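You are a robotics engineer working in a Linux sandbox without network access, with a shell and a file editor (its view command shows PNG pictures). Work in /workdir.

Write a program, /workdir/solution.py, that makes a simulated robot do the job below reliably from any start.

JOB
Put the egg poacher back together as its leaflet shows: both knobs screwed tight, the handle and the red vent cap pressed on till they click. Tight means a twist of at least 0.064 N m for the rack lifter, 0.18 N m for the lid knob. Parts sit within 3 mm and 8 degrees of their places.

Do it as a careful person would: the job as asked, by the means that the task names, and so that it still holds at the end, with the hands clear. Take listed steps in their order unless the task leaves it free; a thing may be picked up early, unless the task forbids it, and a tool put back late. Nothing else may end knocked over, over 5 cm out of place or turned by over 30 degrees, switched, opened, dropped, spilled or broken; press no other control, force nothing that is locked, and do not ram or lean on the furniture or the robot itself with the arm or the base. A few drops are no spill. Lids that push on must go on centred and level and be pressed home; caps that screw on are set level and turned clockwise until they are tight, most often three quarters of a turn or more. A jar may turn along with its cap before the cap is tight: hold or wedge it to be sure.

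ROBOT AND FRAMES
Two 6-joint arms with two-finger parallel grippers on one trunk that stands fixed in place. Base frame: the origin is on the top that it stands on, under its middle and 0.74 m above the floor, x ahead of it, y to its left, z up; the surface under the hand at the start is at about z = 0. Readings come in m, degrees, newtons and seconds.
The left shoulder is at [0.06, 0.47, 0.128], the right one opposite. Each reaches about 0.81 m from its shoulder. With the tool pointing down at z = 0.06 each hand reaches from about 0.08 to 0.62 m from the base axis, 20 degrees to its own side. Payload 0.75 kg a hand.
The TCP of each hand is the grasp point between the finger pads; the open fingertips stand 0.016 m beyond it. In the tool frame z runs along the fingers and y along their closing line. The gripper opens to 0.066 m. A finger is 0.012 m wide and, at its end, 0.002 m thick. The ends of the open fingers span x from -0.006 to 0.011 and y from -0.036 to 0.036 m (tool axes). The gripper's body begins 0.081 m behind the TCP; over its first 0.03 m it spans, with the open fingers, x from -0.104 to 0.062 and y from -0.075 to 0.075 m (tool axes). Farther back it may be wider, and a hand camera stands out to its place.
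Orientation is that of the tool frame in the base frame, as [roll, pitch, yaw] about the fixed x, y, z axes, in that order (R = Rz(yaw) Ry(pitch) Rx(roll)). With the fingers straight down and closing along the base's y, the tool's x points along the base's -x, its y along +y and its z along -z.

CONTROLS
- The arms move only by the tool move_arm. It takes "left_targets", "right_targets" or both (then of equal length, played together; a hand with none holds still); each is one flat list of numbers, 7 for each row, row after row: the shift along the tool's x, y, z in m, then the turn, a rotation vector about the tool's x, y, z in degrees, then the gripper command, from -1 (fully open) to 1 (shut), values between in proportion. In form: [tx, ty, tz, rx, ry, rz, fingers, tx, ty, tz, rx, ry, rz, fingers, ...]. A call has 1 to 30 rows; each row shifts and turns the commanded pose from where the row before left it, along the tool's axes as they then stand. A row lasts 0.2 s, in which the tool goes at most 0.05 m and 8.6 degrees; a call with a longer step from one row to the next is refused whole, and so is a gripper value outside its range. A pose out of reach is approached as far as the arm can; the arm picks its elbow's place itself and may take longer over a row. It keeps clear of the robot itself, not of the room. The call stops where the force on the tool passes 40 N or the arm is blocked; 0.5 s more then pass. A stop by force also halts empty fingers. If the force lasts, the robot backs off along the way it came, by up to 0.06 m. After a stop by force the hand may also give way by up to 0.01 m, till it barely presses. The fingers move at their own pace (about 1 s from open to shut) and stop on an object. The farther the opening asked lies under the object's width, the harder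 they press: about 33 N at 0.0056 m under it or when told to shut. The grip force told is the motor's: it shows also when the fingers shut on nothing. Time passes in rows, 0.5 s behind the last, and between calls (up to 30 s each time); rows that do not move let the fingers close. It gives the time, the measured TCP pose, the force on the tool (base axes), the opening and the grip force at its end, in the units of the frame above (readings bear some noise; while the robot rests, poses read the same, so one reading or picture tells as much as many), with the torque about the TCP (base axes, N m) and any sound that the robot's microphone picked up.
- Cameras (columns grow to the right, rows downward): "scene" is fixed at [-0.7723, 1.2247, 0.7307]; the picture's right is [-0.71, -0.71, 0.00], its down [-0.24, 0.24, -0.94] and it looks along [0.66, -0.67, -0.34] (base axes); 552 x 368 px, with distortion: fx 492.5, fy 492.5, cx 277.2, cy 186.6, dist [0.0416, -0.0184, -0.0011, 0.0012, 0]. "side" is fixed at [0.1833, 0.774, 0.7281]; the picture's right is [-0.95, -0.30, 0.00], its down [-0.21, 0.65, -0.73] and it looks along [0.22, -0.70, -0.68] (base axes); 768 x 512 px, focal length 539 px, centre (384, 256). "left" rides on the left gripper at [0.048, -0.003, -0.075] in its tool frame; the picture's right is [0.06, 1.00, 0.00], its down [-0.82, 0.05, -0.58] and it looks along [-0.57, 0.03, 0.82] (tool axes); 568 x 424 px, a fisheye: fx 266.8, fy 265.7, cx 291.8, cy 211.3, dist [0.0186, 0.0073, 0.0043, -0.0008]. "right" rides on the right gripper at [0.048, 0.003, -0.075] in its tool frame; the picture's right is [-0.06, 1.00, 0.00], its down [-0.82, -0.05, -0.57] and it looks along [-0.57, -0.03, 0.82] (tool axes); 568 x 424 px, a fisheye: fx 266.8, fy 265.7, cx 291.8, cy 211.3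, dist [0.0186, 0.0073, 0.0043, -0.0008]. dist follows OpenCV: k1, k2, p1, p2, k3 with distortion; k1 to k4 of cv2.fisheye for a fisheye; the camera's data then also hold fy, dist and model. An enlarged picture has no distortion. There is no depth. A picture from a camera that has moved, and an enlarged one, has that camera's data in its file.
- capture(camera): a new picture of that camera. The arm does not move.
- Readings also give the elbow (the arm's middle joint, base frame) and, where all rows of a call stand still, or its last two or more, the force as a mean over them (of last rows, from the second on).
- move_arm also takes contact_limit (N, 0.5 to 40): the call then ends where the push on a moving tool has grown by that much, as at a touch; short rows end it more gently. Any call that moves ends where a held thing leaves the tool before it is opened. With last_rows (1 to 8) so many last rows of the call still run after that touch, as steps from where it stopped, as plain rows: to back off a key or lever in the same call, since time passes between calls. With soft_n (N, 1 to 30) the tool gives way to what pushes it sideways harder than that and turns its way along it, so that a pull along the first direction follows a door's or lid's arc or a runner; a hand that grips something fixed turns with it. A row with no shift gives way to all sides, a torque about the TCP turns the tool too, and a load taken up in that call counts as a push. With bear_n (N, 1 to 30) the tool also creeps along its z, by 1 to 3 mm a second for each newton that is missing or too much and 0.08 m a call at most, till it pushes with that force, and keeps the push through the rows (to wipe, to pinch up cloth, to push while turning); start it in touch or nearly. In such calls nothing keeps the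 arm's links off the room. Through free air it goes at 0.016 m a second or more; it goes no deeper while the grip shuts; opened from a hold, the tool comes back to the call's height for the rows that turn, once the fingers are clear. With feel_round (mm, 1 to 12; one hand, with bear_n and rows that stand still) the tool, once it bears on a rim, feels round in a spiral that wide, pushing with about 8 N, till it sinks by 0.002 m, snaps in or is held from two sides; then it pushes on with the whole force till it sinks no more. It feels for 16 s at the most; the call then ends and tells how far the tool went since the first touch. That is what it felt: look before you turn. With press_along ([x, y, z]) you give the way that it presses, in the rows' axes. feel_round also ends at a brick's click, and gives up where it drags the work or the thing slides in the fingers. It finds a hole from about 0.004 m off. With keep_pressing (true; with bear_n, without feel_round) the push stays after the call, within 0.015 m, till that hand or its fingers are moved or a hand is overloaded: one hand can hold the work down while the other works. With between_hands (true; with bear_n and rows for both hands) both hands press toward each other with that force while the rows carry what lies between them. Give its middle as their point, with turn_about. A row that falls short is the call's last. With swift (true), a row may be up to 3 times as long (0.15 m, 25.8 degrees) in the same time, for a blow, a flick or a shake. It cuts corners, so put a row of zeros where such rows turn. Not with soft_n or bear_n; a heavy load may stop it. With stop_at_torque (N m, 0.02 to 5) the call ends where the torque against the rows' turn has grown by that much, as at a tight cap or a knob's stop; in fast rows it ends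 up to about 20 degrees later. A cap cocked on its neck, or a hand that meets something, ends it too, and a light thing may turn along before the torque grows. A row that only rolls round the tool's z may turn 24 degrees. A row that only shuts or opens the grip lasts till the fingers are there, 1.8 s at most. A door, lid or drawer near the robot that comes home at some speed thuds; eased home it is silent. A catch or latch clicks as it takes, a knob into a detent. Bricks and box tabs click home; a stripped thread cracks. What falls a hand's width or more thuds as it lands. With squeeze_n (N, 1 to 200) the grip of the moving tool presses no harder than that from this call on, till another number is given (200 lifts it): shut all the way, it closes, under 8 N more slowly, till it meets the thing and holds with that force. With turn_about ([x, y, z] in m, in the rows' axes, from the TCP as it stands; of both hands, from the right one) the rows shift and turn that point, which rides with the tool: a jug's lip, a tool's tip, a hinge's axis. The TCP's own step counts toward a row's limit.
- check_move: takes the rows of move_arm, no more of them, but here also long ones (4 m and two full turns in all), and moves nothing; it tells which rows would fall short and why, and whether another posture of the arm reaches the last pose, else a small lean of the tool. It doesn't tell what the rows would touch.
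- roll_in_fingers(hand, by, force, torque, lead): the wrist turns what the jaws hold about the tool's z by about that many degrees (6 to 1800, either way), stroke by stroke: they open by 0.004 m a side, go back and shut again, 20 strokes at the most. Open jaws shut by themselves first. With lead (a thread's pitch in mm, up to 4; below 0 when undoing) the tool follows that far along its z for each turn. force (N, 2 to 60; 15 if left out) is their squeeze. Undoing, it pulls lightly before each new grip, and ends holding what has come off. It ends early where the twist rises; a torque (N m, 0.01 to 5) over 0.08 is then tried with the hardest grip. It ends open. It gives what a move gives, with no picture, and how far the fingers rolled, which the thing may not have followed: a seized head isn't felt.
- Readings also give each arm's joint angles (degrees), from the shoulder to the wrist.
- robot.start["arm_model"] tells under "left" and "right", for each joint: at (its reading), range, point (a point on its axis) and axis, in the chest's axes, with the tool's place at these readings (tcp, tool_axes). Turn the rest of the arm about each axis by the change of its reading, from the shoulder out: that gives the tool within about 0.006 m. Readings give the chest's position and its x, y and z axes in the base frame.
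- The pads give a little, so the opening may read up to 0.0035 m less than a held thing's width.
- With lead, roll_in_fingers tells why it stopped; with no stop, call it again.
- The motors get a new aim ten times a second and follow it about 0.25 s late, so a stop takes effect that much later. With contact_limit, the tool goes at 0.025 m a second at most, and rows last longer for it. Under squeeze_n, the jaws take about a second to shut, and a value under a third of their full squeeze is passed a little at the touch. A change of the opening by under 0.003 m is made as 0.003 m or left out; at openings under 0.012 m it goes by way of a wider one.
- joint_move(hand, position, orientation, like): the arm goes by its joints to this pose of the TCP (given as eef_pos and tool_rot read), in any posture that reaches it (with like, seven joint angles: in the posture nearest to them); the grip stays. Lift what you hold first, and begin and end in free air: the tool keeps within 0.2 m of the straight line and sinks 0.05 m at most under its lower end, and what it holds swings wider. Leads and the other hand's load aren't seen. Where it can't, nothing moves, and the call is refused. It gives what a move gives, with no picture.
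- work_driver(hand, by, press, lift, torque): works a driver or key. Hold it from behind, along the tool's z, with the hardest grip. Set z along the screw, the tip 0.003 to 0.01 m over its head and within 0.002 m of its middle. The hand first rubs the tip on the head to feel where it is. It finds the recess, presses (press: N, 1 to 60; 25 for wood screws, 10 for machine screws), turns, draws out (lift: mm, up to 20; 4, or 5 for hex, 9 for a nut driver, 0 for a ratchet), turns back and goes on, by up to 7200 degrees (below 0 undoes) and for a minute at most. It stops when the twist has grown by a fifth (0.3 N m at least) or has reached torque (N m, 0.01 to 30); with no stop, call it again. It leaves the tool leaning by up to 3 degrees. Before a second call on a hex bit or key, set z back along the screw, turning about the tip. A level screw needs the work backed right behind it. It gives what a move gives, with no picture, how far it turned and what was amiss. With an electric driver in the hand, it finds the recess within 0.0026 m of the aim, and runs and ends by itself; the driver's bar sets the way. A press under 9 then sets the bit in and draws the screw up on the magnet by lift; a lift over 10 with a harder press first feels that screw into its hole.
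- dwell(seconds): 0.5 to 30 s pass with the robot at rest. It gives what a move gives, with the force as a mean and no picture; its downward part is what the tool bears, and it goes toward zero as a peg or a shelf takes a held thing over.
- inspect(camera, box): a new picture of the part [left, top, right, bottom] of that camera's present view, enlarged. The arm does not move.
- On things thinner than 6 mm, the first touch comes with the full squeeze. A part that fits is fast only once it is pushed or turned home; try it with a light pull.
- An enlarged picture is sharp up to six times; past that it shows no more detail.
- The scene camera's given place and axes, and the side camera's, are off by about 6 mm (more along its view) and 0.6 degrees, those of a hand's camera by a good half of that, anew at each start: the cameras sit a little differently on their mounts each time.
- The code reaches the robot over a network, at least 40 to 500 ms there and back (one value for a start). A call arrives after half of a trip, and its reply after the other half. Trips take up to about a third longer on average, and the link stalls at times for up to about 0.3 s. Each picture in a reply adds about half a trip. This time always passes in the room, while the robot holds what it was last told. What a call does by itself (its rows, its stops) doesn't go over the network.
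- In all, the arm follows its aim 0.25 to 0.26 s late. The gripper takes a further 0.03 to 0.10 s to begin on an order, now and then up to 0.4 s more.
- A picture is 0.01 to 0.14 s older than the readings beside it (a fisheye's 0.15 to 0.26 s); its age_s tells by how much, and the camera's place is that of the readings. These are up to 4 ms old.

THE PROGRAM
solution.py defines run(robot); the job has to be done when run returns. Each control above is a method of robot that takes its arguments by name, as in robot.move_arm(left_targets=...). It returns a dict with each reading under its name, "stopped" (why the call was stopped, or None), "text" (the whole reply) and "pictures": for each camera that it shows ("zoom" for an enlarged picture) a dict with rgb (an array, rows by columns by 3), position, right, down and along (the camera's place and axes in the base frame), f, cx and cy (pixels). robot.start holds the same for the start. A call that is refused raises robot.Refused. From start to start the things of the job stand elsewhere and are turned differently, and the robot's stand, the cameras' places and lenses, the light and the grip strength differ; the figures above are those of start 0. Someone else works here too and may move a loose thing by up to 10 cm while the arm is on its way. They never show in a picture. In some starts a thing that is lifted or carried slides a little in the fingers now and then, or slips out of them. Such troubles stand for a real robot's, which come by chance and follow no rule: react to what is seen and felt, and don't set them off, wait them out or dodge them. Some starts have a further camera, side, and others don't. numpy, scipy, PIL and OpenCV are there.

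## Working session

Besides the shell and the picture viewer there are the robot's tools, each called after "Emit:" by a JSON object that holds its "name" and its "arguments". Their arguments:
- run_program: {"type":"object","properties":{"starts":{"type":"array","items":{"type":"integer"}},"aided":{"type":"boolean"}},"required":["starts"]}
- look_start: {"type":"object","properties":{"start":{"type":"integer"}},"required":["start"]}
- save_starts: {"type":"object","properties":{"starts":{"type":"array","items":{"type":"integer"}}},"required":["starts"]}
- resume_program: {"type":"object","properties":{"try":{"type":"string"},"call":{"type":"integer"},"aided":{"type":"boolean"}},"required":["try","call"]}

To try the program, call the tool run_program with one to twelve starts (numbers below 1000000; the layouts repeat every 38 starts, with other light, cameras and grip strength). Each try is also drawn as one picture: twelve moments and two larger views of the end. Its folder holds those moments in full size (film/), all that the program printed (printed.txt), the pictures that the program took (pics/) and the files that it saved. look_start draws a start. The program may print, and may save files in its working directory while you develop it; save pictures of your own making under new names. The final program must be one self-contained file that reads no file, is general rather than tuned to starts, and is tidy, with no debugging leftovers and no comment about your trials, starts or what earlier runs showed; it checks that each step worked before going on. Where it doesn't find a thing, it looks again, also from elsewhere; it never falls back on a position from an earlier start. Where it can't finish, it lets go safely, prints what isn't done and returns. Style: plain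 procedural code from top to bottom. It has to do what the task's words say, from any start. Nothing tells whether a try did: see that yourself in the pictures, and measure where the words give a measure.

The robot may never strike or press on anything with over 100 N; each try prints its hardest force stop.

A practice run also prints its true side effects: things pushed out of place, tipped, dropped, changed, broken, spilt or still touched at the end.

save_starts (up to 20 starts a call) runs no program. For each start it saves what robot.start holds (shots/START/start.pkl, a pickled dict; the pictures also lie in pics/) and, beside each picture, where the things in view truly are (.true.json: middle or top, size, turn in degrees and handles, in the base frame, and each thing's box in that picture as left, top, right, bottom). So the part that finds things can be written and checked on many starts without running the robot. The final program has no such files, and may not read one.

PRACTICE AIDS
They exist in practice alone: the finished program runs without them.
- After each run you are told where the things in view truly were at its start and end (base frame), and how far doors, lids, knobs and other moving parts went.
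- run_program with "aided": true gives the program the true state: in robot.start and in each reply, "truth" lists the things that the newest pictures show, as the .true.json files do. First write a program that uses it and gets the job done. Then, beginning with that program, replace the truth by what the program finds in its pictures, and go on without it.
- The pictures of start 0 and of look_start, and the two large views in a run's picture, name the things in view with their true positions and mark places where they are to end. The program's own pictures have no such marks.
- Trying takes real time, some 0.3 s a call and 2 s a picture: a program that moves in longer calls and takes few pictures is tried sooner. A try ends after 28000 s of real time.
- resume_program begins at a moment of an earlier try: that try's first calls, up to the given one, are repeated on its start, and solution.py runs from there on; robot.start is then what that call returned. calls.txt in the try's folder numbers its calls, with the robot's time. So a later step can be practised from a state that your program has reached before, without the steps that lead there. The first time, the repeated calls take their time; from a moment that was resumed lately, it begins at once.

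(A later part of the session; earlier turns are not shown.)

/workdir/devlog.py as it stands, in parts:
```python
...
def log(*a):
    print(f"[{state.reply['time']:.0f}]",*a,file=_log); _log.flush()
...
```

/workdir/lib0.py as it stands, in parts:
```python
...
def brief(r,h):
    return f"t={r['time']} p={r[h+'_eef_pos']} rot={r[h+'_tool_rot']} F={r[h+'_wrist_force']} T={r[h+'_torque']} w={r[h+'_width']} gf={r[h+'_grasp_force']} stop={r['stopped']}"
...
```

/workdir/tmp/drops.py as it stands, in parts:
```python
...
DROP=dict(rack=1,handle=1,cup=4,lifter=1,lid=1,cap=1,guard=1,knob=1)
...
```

View /workdir/tmp/a.png

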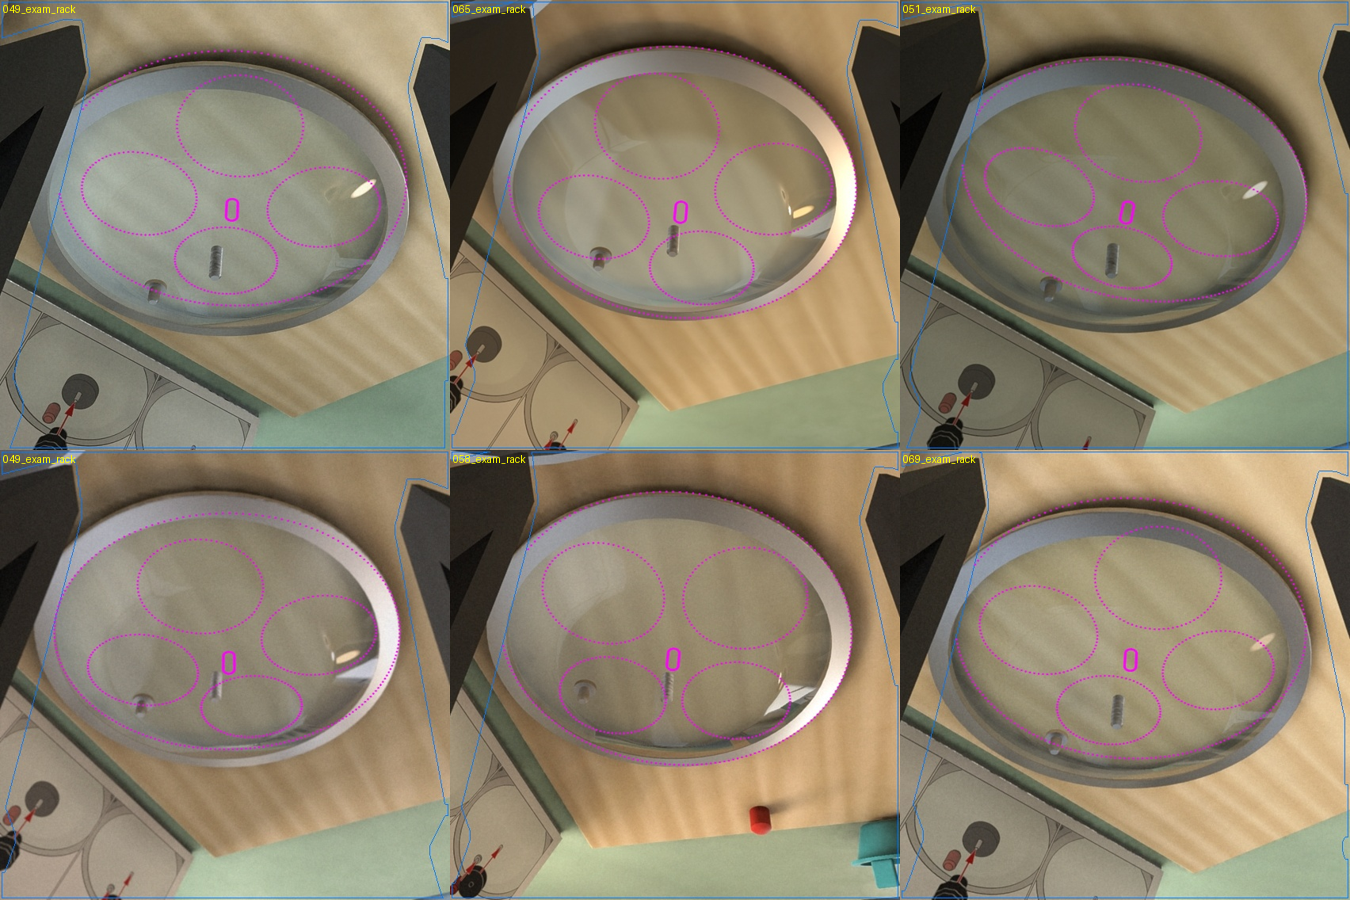

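```bash
cd /workdir && grep -E "DROP|TROUBLE|exam|SEEK|MAKE|PICK|GAVE" runs/034_start20/log.txt | grep -v "exam pan" | sed -e 's/ F\[.*//' -e 's/ key / k/' -e 's/\[[^]]*\] -> //' | tr -s ' ' | cut -c1-150 | awk '/DROP/{p=1} p' | awk '!(/False/ && n++>14)' | head -120
```

```text
[158] DROP rack t=0.08 [ 300.9 -228.2 94.2] tilt[-0.5 0.1] yaw-0.2
[161] TROUBLE the rack slipped out of the fingers [ 300. -227.7 122.4] tilt[ 13.8 -14.2] yaw44.8v
[188] #11 exam rack True 0.77 k0.76 [ 300.6 -226.3 13.9] tilt[-0.2 -0.1] yaw-0.3 true[-10 -4 -1] t0
[188] PICK rack right cost 3.0 w0.006 [ 300.2 -226.6 40.4] tilt[ 13.9 -14.3] yaw44.7v => [413.8 15.8 68.6] tilt[ 14.3 -14.1] yaw45.2v
[287] #22 exam knob True 0.89 kNone [ 429.3 -162.7 14.1] tilt[ 0. -0.] yaw-0.1 true[-9 -2 -2] t0
[287] MAKE WAY knob 0
[287] PICK knob right cost 0.0 w0.037 [ 432.3 -161. 45.1] tilt[ 0. -0.] yaw29.9v => [ 473. -163.2 43. ] tilt[0. 0.] yaw30.0v
[397] #30 exam handle True 0.81 k0.69 [ 419.8 -292.2 11. ] tilt[ 0.1 -0. ] yaw-96.4 true[-14 -4 1] t0
[397] PICK handle right cost 0.6 w0.024 [ 426.5 -232.1 31.1] tilt[ 0.1 -0. ] yaw83.6v => [ 380.7 -148.6 69.6] tilt[-0. -0.] yaw88.9v
[432] DROP handle t=1.00 [ 379.6 -206.8 100.3] tilt[ 0.2 -0.2] yaw-91.1
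[435] TROUBLE the handle slipped out of the fingers [ 380.8 -147.4 114. ] tilt[0.2 0.2] yaw88.4v
[467] #37 exam handle False kNone [ 379.4 -207.3 12. ] tilt[0. 0.] yaw-91.1 true[-9 -4 24] t18
[489] #40 SEEK handle [(0.77, [425.0, 47.0, 50.0]), (0.72, [427.0, -26.0, 49.0]), (0.71, [424.0, -48.0, 50.0])]
[578] #43 SEEK handle [(0.97, [379.0, -208.0, 12.0]), (0.72, [380.0, -238.0, 12.0]), (0.61, [384.0, -190.0, 13.0])]
[591] #45 exam handle True 0.51 k0.27 [ 376.7 -203. 18.3] tilt[ 4.2 -15.4] yaw-88.0 true[-4 -7 18] t18
[591] MAKE WAY handle 1
[591] PICK handle right cost 0.8 w0.024 [ 371.2 -200.9 37.8] tilt[ 4.2 -15.4] yaw92.0v => [ 110.9 -116.6 20. ] tilt[0. 0.] yaw75.0v
[598] TROUBLE the handle is no longer where it was [ 359.6 -199.3 83.2] tilt[ 4.4 -16.2] yaw92.1v
[627] #51 exam handle False kNone [ 376.7 -203. 18.3] tilt[ 4.2 -15.4] yaw-88.0 true[-4 -7 18] t18
[647] #54 SEEK handle [(0.86, [352.0, 11.0, 52.0]), (0.79, [323.0, 11.0, 51.0]), (0.71, [300.0, 10.0, 72.0])]
[735] #57 SEEK handle [(1.02, [380.0, -208.0, 12.0]), (0.79, [379.0, -237.0, 12.0]), (0.63, [384.0, -191.0, 13.0])]
[748] #59 exam handle False kNone [ 379.5 -208.2 11.8] tilt[ 0. -0.] yaw87.8 true[-10 -3 24] t18
[758] #61 exam handle False kNone [ 378.9 -237.2 12.2] tilt[ 0.1 -0. ] yaw89.9 true[-9 26 24] t18
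[758] TROUBLE the handle was not found [ 448.5 -362.9 140.7] tilt[ 0.7 -0. ] yaw120.0v
[787] #66 exam handle False kNone [ 376.7 -203. 18.3] tilt[ 4.2 -15.4] yaw-88.0 true[-4 -7 18] t18
[807] #69 SEEK handle [(0.76, [370.0, 9.0, 51.0]), (0.7, [322.0, 13.0, 51.0]), (0.69, [300.0, 12.0, 72.0])]
[898] #72 SEEK handle [(1.03, [380.0, -208.0, 12.0]), (0.79, [379.0, -238.0, 11.0]), (0.63, [384.0, -190.0, 13.0])]
[911] #74 exam handle False kNone [ 379.8 -208.1 12. ] tilt[0.1 0. ] yaw87.8 true[-10 -3 24] t18
[920] #76 exam handle False kNone [ 379.5 -238.4 11.4] tilt[0.1 0. ] yaw90.2 true[-9 27 25] t18
[920] TROUBLE the handle was not found [ 447.6 -366.1 139.9] tilt[ 0.5 -0.1] yaw119.9v
[949] #81 exam handle False kNone [ 376.7 -203. 18.3] tilt[ 4.2 -15.4] yaw-88.0 true[-4 -7 18] t18
[968] #84 SEEK handle [(0.89, [416.0, -45.0, 49.0]), (0.79, [299.0, 8.0, 72.0]), (0.76, [322.0, 12.0, 50.0])]
[983] #86 exam handle False kNone [415.9 -44.9 49.1] tilt[-0.1 -0. ] yaw104.5 true[ -46 -166 -13] t18
[1068] #89 SEEK handle [(1.02, [380.0, -208.0, 12.0]), (0.83, [379.0, -236.0, 12.0]), (0.62, [387.0, -188.0, 12.0])]
[1082] #91 exam handle False kNone [ 379.7 -207.9 11.7] tilt[-0. 0.1] yaw87.9 true[-10 -3 25] t18
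[1094] #93 exam handle False kNone [ 378.8 -236.5 11.8] tilt[0. 0.1] yaw89.9 true[-9 26 24] t18
[1094] TROUBLE the handle was not found [ 446. -362.1 143.5] tilt[ 0.6 -0.3] yaw120.0v
[1100] GAVE UP fitting the handle could not be done
[1111] #96 exam rack True 0.81 k0.73 [383.1 -33.8 42. ] tilt[-0.1 -0.1] yaw89.2 true[-9 -2 -1] t0
[1127] #98 exam cup True 0.78 k0.81 [245.2 12.6 12.3] tilt[-0. -0.1] yaw-8.5 true[-10 -4 0] t0
[1127] PICK cup right cost 6.4 w0.006 [212.3 3.4 50.5] tilt[ 4.8 -12.2] yaw111.5v => [386.1 -56.9 62.7] tilt[ -3.7 -12.6] yaw74.2v
[1164] DROP cup t=0.41 [318. -14.3 91.7] tilt[-0.3 1.6] yaw-26.6
[1168] TROUBLE the cup slipped out of the fingers [286.3 -14.8 126.1] tilt[ 0.9 -13.7] yaw97.6v
[1201] #105 exam cup True 0.55 k0.81 [321.7 -15.5 49.9] tilt[-0. -0.] yaw-10.6 true[-10 -1 0] t0
[1201] PICK cup right cost 0.8 w0.003 [353.4 -19.8 99.4] tilt[ 9.8 -1.9] yaw79.4v => [441.9 -92.1 74.4] tilt[ 7. -7.2] yaw44.4v
[1282] #114 exam cup True 0.86 k0.84 [244.4 112.2 12.3] tilt[-0. -0.] yaw23.3 true[-9 -1 0] t0
[1282] PICK cup right cost 7.7 w0.006 [245.9 78.1 50.5] tilt[12.9 1.9] yaw-171.7v => [335.4 -37.7 62.9] tilt[-11.2 -6.1] yaw29.1v
[1298] TROUBLE the cup is no longer where it was [247.7 70.4 97.7] tilt[13.4 1.5] yaw-171.4v
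[1336] #120 exam cup False kNone [244.4 112.2 12.3] tilt[-0. -0.] yaw23.3 true[59 52 0] t0
[1359] #123 SEEK cup [(1.8, [312.0, 165.0, 12.0]), (0.47, [333.0, 18.0, 50.0]), (0.33, [319.0, -87.0, 51.0])]
[1372] #125 exam cup True 0.71 k0.91 [312.2 164.2 12.1] tilt[ 0. -0.] yaw24.3 true[-9 0 0] t0
[1372] PICK cup left cost 7.6 w0.006 [329.4 134.6 50.3] tilt[11.9 5.4] yaw24.3v => [321.2 -46.5 62.7] tilt[-9.2 -8.8] yaw-136.1v
[1410] DROP cup t=0.60 [356.5 40.3 85.9] tilt[-4. 7.7] yaw-71.4
[1412] TROUBLE the cup slipped out of the fingers [331.5 29.8 127.5] tilt[ 0.6 -3.9] yaw-71.1v
[1448] #132 exam cup False kNone [356.2 41.1 50.2] tilt[0. 0.] yaw-71.4 true[-15 -34 -10] t54
[1470] #135 SEEK cup [(0.81, [353.0, 26.0, 50.0]), (0.5, [394.0, -39.0, 53.0]), (0.39, [320.0, 1.0, 51.0])]
[1485] #137 exam cup False kNone [353.3 25.7 49.8] tilt[-0. -0.1] yaw0.7 true[-12 -19 -9] t54
[1577] #140 SEEK cup [(0.88, [348.0, 6.0, 47.0]), (0.3, [411.0, -113.0, 51.0]), (0.26, [339.0, 45.0, 52.0])]
[1590] #142 exam cup True 0.72 k0.84 [353. 26.4 51.2] tilt[53.1 -9.6] yaw-72.0 true[-9 -2 -2] t54
[1590] PICK cup right cost 11.8 w0.006 [379.8 0.8 84.7] tilt[32. 2.] yaw98.8v => [370.6 -94.1 60.7] tilt[ 1.4 23.8] yaw31.2v
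[1684] #151 exam cup True 0.88 k0.82 [219.8 247. 11.9] tilt[-0.1 0. ] yaw-137.4 true[-9 -1 1] t0
[1684] PICK cup left cost 7.7 w0.006 [253.3 240.2 50.1] tilt[ 3.8 12.4] yaw72.6v => [385.2 7.9 63.4] tilt[ -3.2 -12.7] yaw-105.4v
[1721] DROP cup t=0.95 [412.8 17. 92.4] tilt[-1.5 1.4] yaw52.4
[1724] TROUBLE the cup slipped out of the fingers [380.2 18.1 128.1] tilt[ -1.9 -11.8] yaw-98.9v
[1758] #158 exam cup False kNone [412. 17.1 50.9] tilt[0. 0.] yaw52.3 true[ -4 -16 -15] t36
[1778] #161 SEEK cup [(0.78, [419.0, 8.0, 51.0]), (0.47, [320.0, -72.0, 52.0]), (0.47, [399.0, -27.0, 50.0])]
[1789] #163 exam cup True 0.43 k0.55 [423.4 -6.5 87. ] tilt[19.2 13.1] yaw100.6v true[-11 0 -10] t36
[1789] MAKE WAY cup 1
[1789] PICK cup left cost 13.6 w0.049 [419.5 -2.1 90.7] tilt[-26.8 -25.4] yaw-50.7v => [126. -45. 41.5] tilt[ 0. 30.] yaw-0.0v
[1803] TROUBLE the cup is no longer where it was [417.9 -5.5 137.2] tilt[-26.7 -25.5] yaw-50.5v
[1836] #169 exam cup True 0.46 k0.65 [422.2 -5.8 85.6] tilt[21.6 12.1] yaw145.6v true[-10 -1 -9] t36
[1836] MAKE WAY cup 1
[1836] PICK cup left cost 13.4 w0.049 [419.7 -0.5 89.4] tilt[-32.3 -14.2] yaw-63.6v => [126. -45. 41.5] tilt[ 0. 30.] yaw0.0v
[1850] TROUBLE the cup is no longer where it was [419.2 -1.4 133. ] tilt[-32.2 -13.9] yaw-63.6v
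[1883] #175 exam cup True 0.58 k0.76 [411.2 11.4 40.4] tilt[26.1 16.4] yaw59.6 true[-9 -1 -2] t36
[1883] PICK cup right cost 9.8 w0.006 [388.9 -12. 80.1] tilt[29.2 3.2] yaw101.2v => [385.1 4.8 63.1] tilt[ 0.1 -13.1] yaw89.7v
[1971] #184 exam cup True 0.78 k0.89 [211.7 381.9 13.1] tilt[-0. -0.] yaw68.4 true[-9 -1 -1] t0
[1971] PICK cup left cost 2.5 w0.003 [226.8 410.4 62.1] tilt[-0. -0.] yaw-21.6v => [325.9 18.7 72.2] tilt[ 0.4 -0. ] yaw41.8v
[1998] DROP cup t=0.00 [211.9 381.7 92.7] tilt[-0. -0.8] yaw68.4
[2001] TROUBLE the cup slipped out of the fingers [227.9 410.2 144.6] tilt[ 0.1 -0.2] yaw-22.5v
[2061] #194 SEEK cup [(1.79, [219.0, 395.0, 12.0]), (0.19, [227.0, 434.0, 12.0]), (0.16, [228.0, 358.0, 12.0])]
[2072] #196 exam cup True 0.83 k0.83 [219. 395.8 13. ] tilt[-0.1 0. ] yaw67.9 true[-9 -1 0] t0
[2072] PICK cup left cost 2.3 w0.003 [234.3 424.2 61.9] tilt[-0.1 0. ] yaw-22.1v => [328. 24.7 72.2] tilt[ 0.4 -0. ] yaw41.2v
[2162] #205 exam lifter True 0.83 kNone [ 464.7 -266.6 15.2] tilt[ 0. -0.] yaw-0.6 true[-11 -3 -3] t0
[2162] PICK lifter right cost 0.3 w0.021 [ 467.8 -264.9 42.2] tilt[ 0. -0.] yaw29.4v => [381.5 -38. 76.9] tilt[0. 0.] yaw43.6v
[2197] DROP lifter t=0.27 [ 453.5 -205.1 96.8] tilt[-0.5 -0.2] yaw33.3
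[2200] TROUBLE the lifter slipped out of the fingers [ 456.8 -202.5 120.8] tilt[-0.5 0.1] yaw33.1v
[2231] #212 exam lifter True 0.77 kNone [ 452.9 -204.8 15.5] tilt[ 0. -0.] yaw32.6 true[-9 -2 -4] t0
[2231] PICK lifter right cost 0.4 w0.021 [ 455.3 -202.2 42.5] tilt[ 0. -0.] yaw47.6v => [382.1 -36.7 76.7] tilt[ 0. -0.] yaw43.8v
[2456] #222 exam rack True 0.66 k0.34 [379.1 -36.9 41.8] tilt[-0. 0.] yaw165.3 true[-9 -1 -1] t0
[2513] #231 SEEK handle [(1.15, [375.0, -186.0, 50.0]), (1.08, [377.0, -154.0, 50.0]), (1.01, [378.0, -215.0, 49.0])]
[2627] #238 SEEK handle [(0.92, [372.0, -209.0, 47.0]), (0.86, [376.0, -162.0, 47.0]), (0.86, [378.0, -139.0, 48.0])]
[2639] #240 exam handle True 0.50 k0.38 [ 372.2 -211.6 42.8] tilt[ 9.6 -6.9] yaw-98.4 true[-6 -5 -7] t18
[2695] #243 exam rack True 0.68 k0.38 [380.1 -36.3 41.9] tilt[-0.1 -0. ] yaw-80.1 true[-9 -2 -1] t0
[2708] #245 exam handle True 0.50 k0.43 [ 372.9 -212.7 40.7] tilt[11.5 -7.3] yaw-97.6 true[-7 -3 -5] t18
[2775] #248 exam rack True 0.66 k0.36 [382.4 -32.7 42. ] tilt[-0. -0.] yaw-93.3 true[-9 -1 -2] t0
[2789] #250 exam handle True 0.93 k0.88 [ 374.7 -208.4 37.8] tilt[18.4 -1.5] yaw-92.3 true[-9 -3 -2] t18
[2815] #254 exam lid True 0.85 k0.93 [418.6 251.8 14. ] tilt[ 0.1 -0.1] yaw-89.7 true[-9 -2 -2] t0
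[2815] PICK lid left cost 3.4 w0.006 [418.5 251.8 56.6] tilt[-14. -14.3] yaw-44.7v => [381.8 -34.9 108.7] tilt[-14.6 -13.8] yaw-47.6v
[2851] DROP lid t=0.35 [428.4 153. 95.3] tilt[-0.8 -0.7] yaw-90.5
[2854] TROUBLE the lid slipped out of the fingers [427.7 153.6 135.2] tilt[-13.8 -13.1] yaw-45.3v
[2892] #261 exam lid True 0.80 k0.82 [427.5 157.3 13.7] tilt[ 0. -0.3] yaw-91.7 true[-8 -2 -2] t0
[2892] PICK lid left cost 3.3 w0.006 [427.2 157.4 56.2] tilt[-14.6 -14. ] yaw-46.8v => [382.7 -33.6 108.5] tilt[-15. -13.3] yaw-48.3v
[2969] #269 exam cap True 0.79 kNone [408.9 388. 12.9] tilt[-0. -0.] yaw-1.3 true[-8 -2 0] t0
[2969] PICK cap left cost 6.8 w0.015 [406.5 388.7 32.2] tilt[ -8.4 -28.8] yaw-16.3v => [427.8 -36. 108.4] tilt[-22.5 -20.2] yaw-48.6v
[3008] DROP cap t=1.00 [429.7 -41.6 131.9] tilt[-0.5 -0.1] yaw-48.6
[3011] TROUBLE the cap slipped out of the fingers [426.8 -39.3 147.6] tilt[-22.5 -19.4] yaw-48.7v
[3030] #274 exam lid True 0.77 k0.91 [382.5 -33.5 65.3] tilt[ 0.1 -0.1] yaw-93.1 true[-9 -3 -1] t0
[3062] #279 SEEK cap [(1.46, [483.0, -146.0, 12.0]), (0.4, [431.0, -128.0, 76.0]), (0.0, [414.0, -144.0, 12.0])]
[3079] #281 exam cap True 0.56 kNone [ 484.8 -144.6 14.1] tilt[0. 0.] yaw1.4 true[-12 -2 -2] t90
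[3079] MAKE WAY cap 1
[3093] #283 exam knob True 0.86 kNone [ 467.9 -165.3 14.6] tilt[ 0. -0.] yaw29.0 true[-9 -2 -2] t0
[3093] PICK knob right cost 0.0 w0.037 [ 470.9 -163.6 45.6] tilt[ 0. -0.] yaw29.0v => [ 473. -238.2 43. ] tilt[0. 0.] yaw30.0v
[3161] #288 exam cap True 0.68 kNone [ 490.3 -146.7 21.9] tilt[17.2 87.7] yaw168.9v true[-11 -2 -3] t90
[3161] MAKE WAY cap 1
[3161] TROUBLE the cap can't be taken as it lies [ 519.6 -264. 122.7] tilt[ 0.5 -0.4] yaw105.2v
[3180] #291 exam lid True 0.63 k0.8 [383.1 -32.8 64.5] tilt[-0. 0.] yaw-93.7 true[-10 -3 -1] t0
[3196] #293 exam cap True 0.67 kNone [ 490.1 -146.7 22.1] tilt[19.3 85.3] yaw167.2v true[-10 -2 -3] t90
[3196] MAKE WAY cap 1
[3196] TROUBLE the cap can't be taken as it lies [ 516.4 -267.2 121.8] tilt[-0.3 0.1] yaw105.3v
```

```bash
cd /workdir && cat > brief.sh <<'EOF'
#!/bin/bash
# brief.sh RUN from to [pattern]
grep -E "${4:-DROP|TROUBLE|exam|SEEK|MAKE|PICK|GAVE|Error}" runs/$1/log.txt | grep -v "exam pan" | awk -v a=$2 -v b=$3 '{t=substr($1,2)+0} t>=a && t<=b' | sed -E -e 's/ F\[.*//' -e 's/ key / k/' -e 's/\[[^]]*\] -> //' -e 's/([0-9])\.[0-9]?([] ,v]|$)/\1\2/g' -e 's/ => .*//' | tr -s ' ' | cut -c1-170
EOF
chmod +x brief.sh; ./brief.sh 034_start23 1050 3500 | awk '!/False/ || n++<12' | head -70
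```

```text
[1094] #121 exam cup True 0.60 k0.88 [250 17 12] tilt[ 0 -0] yaw-5 true[2 0 0] t0
[1094] PICK cup right cost 7 w0.006 [223 38 51] tilt[ 0 -16] yaw55v
[1158] #130 exam cup False kNone [432 -20 24] tilt[0 0] yaw18 true[-3 3 10] t37
[1174] #133 SEEK cup [(0.67, [426, -21, 51]), (0, [386, -18, 50]), (0.21, [467, -5, 51])]
[1183] #135 exam cup False kNone [426 -21 50] tilt[ 0 -0] yaw0 true[ 3 3 -16] t37
[1256] #138 SEEK cup [(0.75, [424, -18, 51]), (0.29, [392, -3, 52]), (0.21, [461, 597, 0])]
[1264] #140 exam cup True 0.59 k0.64 [415 -17 86] tilt[ -9 -19] yaw-6v true[ 7 3 -11] t37
[1264] MAKE WAY cup 1
[1264] PICK cup right cost 15 w0.049 [420 -27 85] tilt[44 8] yaw-58v
[1278] TROUBLE the cup is no longer where it was [412 -28 132 ] tilt[44 8 ] yaw-59v
[1304] #146 exam cup False kNone [415 -17 86] tilt[ -9 -19] yaw-6v true[ 7 3 -11] t37
[1321] #149 SEEK cup [(0.66, [429, -28, 51]), (0.31, [392, -17, 51]), (0.23, [463, -10, 72])]
[1330] #151 exam cup False kNone [428 -28 51 ] tilt[0 0] yaw0 true[ 0 10 -16] t37
[1403] #154 SEEK cup [(0.78, [423, -16, 51]), (0.26, [404, 17, 49]), (0, [468, 595, 1])]
[1412] #156 exam cup True 0.61 k0.63 [415 -17 86] tilt[ -9 -19] yaw-45v true[ 6 3 -10] t37
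[1412] MAKE WAY cup 1
[1412] PICK cup right cost 14 w0.049 [423 -25 85] tilt[32 24] yaw-41v
[1425] TROUBLE the cup is no longer where it was [418 -29 133] tilt[32 24] yaw-42v
[1451] #162 exam cup False kNone [415 -17 86] tilt[ -9 -19] yaw-45v true[ 6 3 -10] t37
[1467] #165 SEEK cup [(0.64, [428, -28, 51]), (0.31, [392, -17, 51]), (0.25, [467, -7, 51])]
[1476] #167 exam cup False kNone [427 -27 50] tilt[ 0 -0] yaw-0 true[ 1 10 -16] t37
[1548] #170 SEEK cup [(0, [423, -16, 51]), (0.23, [382, -10, 51]), (0.19, [459, 598, 1])]
[1557] #172 exam cup True 0.59 k0.62 [415 -17 86] tilt[ -9 -19] yaw-36v true[ 7 3 -11] t37
[1557] MAKE WAY cup 1
[1557] PICK cup right cost 15 w0.049 [422 -26 85] tilt[36 20] yaw-46v
[1570] TROUBLE the cup is no longer where it was [416 -28 126] tilt[35 20] yaw-47v
[1574] GAVE UP fitting the cup could not be done
[1590] #176 exam cup True 0.88 k0.77 [232 107 12] tilt[-0 0] yaw25 true[2 3 0] t0
[1590] PICK cup right cost 7 w0.006 [235 73 50] tilt[12 2] yaw-169v
[1626] DROP cup t=1.00 [347 -80 83] tilt[ 0 -0] yaw-139
[1628] TROUBLE the cup slipped out of the fingers [334 -49 118 ] tilt[-13 -6 ] yaw23v
[1652] #183 exam cup False kNone [345 -79 51 ] tilt[0 0] yaw-138 true[ -2 4 -25] t0
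[1672] #186 SEEK cup [(0.74, [427, -22, 50]), (0.61, [333, -96, 51]), (0.52, [317, -62, 51])]
[1682] #188 exam cup False kNone [427 -21 50] tilt[0 0] yaw-0 true[ 2 4 -16] t37
[1693] #190 exam cup False kNone [333 -95 51 ] tilt[-0 -0] yaw0 true[ 11 21 -26] t0
[1767] #193 SEEK cup [(0, [423, -16, 50]), (0.73, [333, -79, 51]), (0.21, [458, 598, 1])]
[1776] #195 exam cup True 0.60 k0.59 [415 -17 86] tilt[ -9 -18] yaw-30v true[ 6 3 -11] t37
[1776] MAKE WAY cup 1
[1776] PICK cup right cost 14 w0.049 [422 -27 85] tilt[41 14] yaw-54v
[1790] TROUBLE the cup is no longer where it was [414 -29 133 ] tilt[41 13] yaw-54v
[1816] #201 exam cup False kNone [415 -17 86] tilt[ -9 -18] yaw-30v true[ 6 3 -11] t37
[1833] #204 SEEK cup [(1, [328, -85, 50]), (0.71, [426, -21, 50]), (0.32, [391, -15, 50])]
[1843] #206 exam cup False kNone [328 -85 50] tilt[-0 0] yaw-0 true[ 16 10 -25] t0
[1852] #208 exam cup False kNone [426 -21 50] tilt[ 0 -0] yaw0 true[ 3 3 -16] t37
[1927] #211 SEEK cup [(0.79, [422, -16, 51]), (0.73, [333, -79, 51]), (0.31, [316, -47, 51])]
[1937] #213 exam cup True 0.58 k0.65 [415 -16 86] tilt[-11 -20] yaw-39v true[ 6 3 -11] t37
[1937] MAKE WAY cup 1
[1937] PICK cup right cost 14 w0.049 [420 -26 85] tilt[43 5] yaw-61v
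[1951] TROUBLE the cup is no longer where it was [410 -28 135] tilt[44 4] yaw-62v
[1993] #222 SEEK cup [(0.99, [327, -86, 50]), (0.72, [428, -22, 49]), (0.32, [391, -15, 50])]
[2088] #229 SEEK cup [(0.77, [424, -18, 51]), (0.72, [333, -79, 51]), (0.31, [410, 13, 51])]
[2097] #231 exam cup True 0.58 k0.64 [415 -17 87 ] tilt[-10 -19] yaw-34v true[ 7 3 -11] t37
[2097] MAKE WAY cup 1
[2097] PICK cup right cost 14 w0.049 [420 -27 85] tilt[42 10] yaw-57v
[2111] TROUBLE the cup is no longer where it was [413 -29 135] tilt[42 9] yaw-57v
[2154] #240 SEEK cup [(0.98, [327, -88, 51]), (0.73, [426, -21, 51]), (0, [390, -15, 51])]
[2250] #247 SEEK cup [(0.79, [422, -16, 50]), (0.72, [333, -79, 51]), (0.32, [316, -47, 52])]
[2259] #249 exam cup True 0.59 k0 [415 -16 87 ] tilt[-10 -19] yaw-49v true[ 7 3 -11] t37
[2259] MAKE WAY cup 1
[2259] PICK cup right cost 14 w0.049 [423 -25 86] tilt[33 21] yaw-44v
[2272] TROUBLE the cup is no longer where it was [418 -27 132] tilt[33 21] yaw-44v
[2276] GAVE UP fitting the cup could not be done
[2290] #253 exam cup True 0.77 k0 [169 222 9] tilt[ -0 -27] yaw124 true[0 2 0] t27
[2290] PICK cup left cost 10 w0.006 [141 190 38] tilt[ 12 -32] yaw-22v
[2317] DROP cup t=0.16 [201 182 96] tilt[ -0 -22] yaw111
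[2320] TROUBLE the cup slipped out of the fingers [170 154 126] tilt[ 9 -28] yaw-37v
[2350] #260 exam cup True 0.81 k0.82 [202 171 12] tilt[0 0] yaw113 true[2 3 0] t0
[2350] PICK cup left cost 4 w0.003 [189 200 61] tilt[ 8 -18] yaw23v
[2519] TROUBLE the cup did not go onto the rack [434 18 99] tilt[-30 -27] yaw-47v
[2563] #276 exam cup True 0.87 k0.81 [269 126 12] tilt[ 0 -0 ] yaw16 true[3 3 0] t0
```

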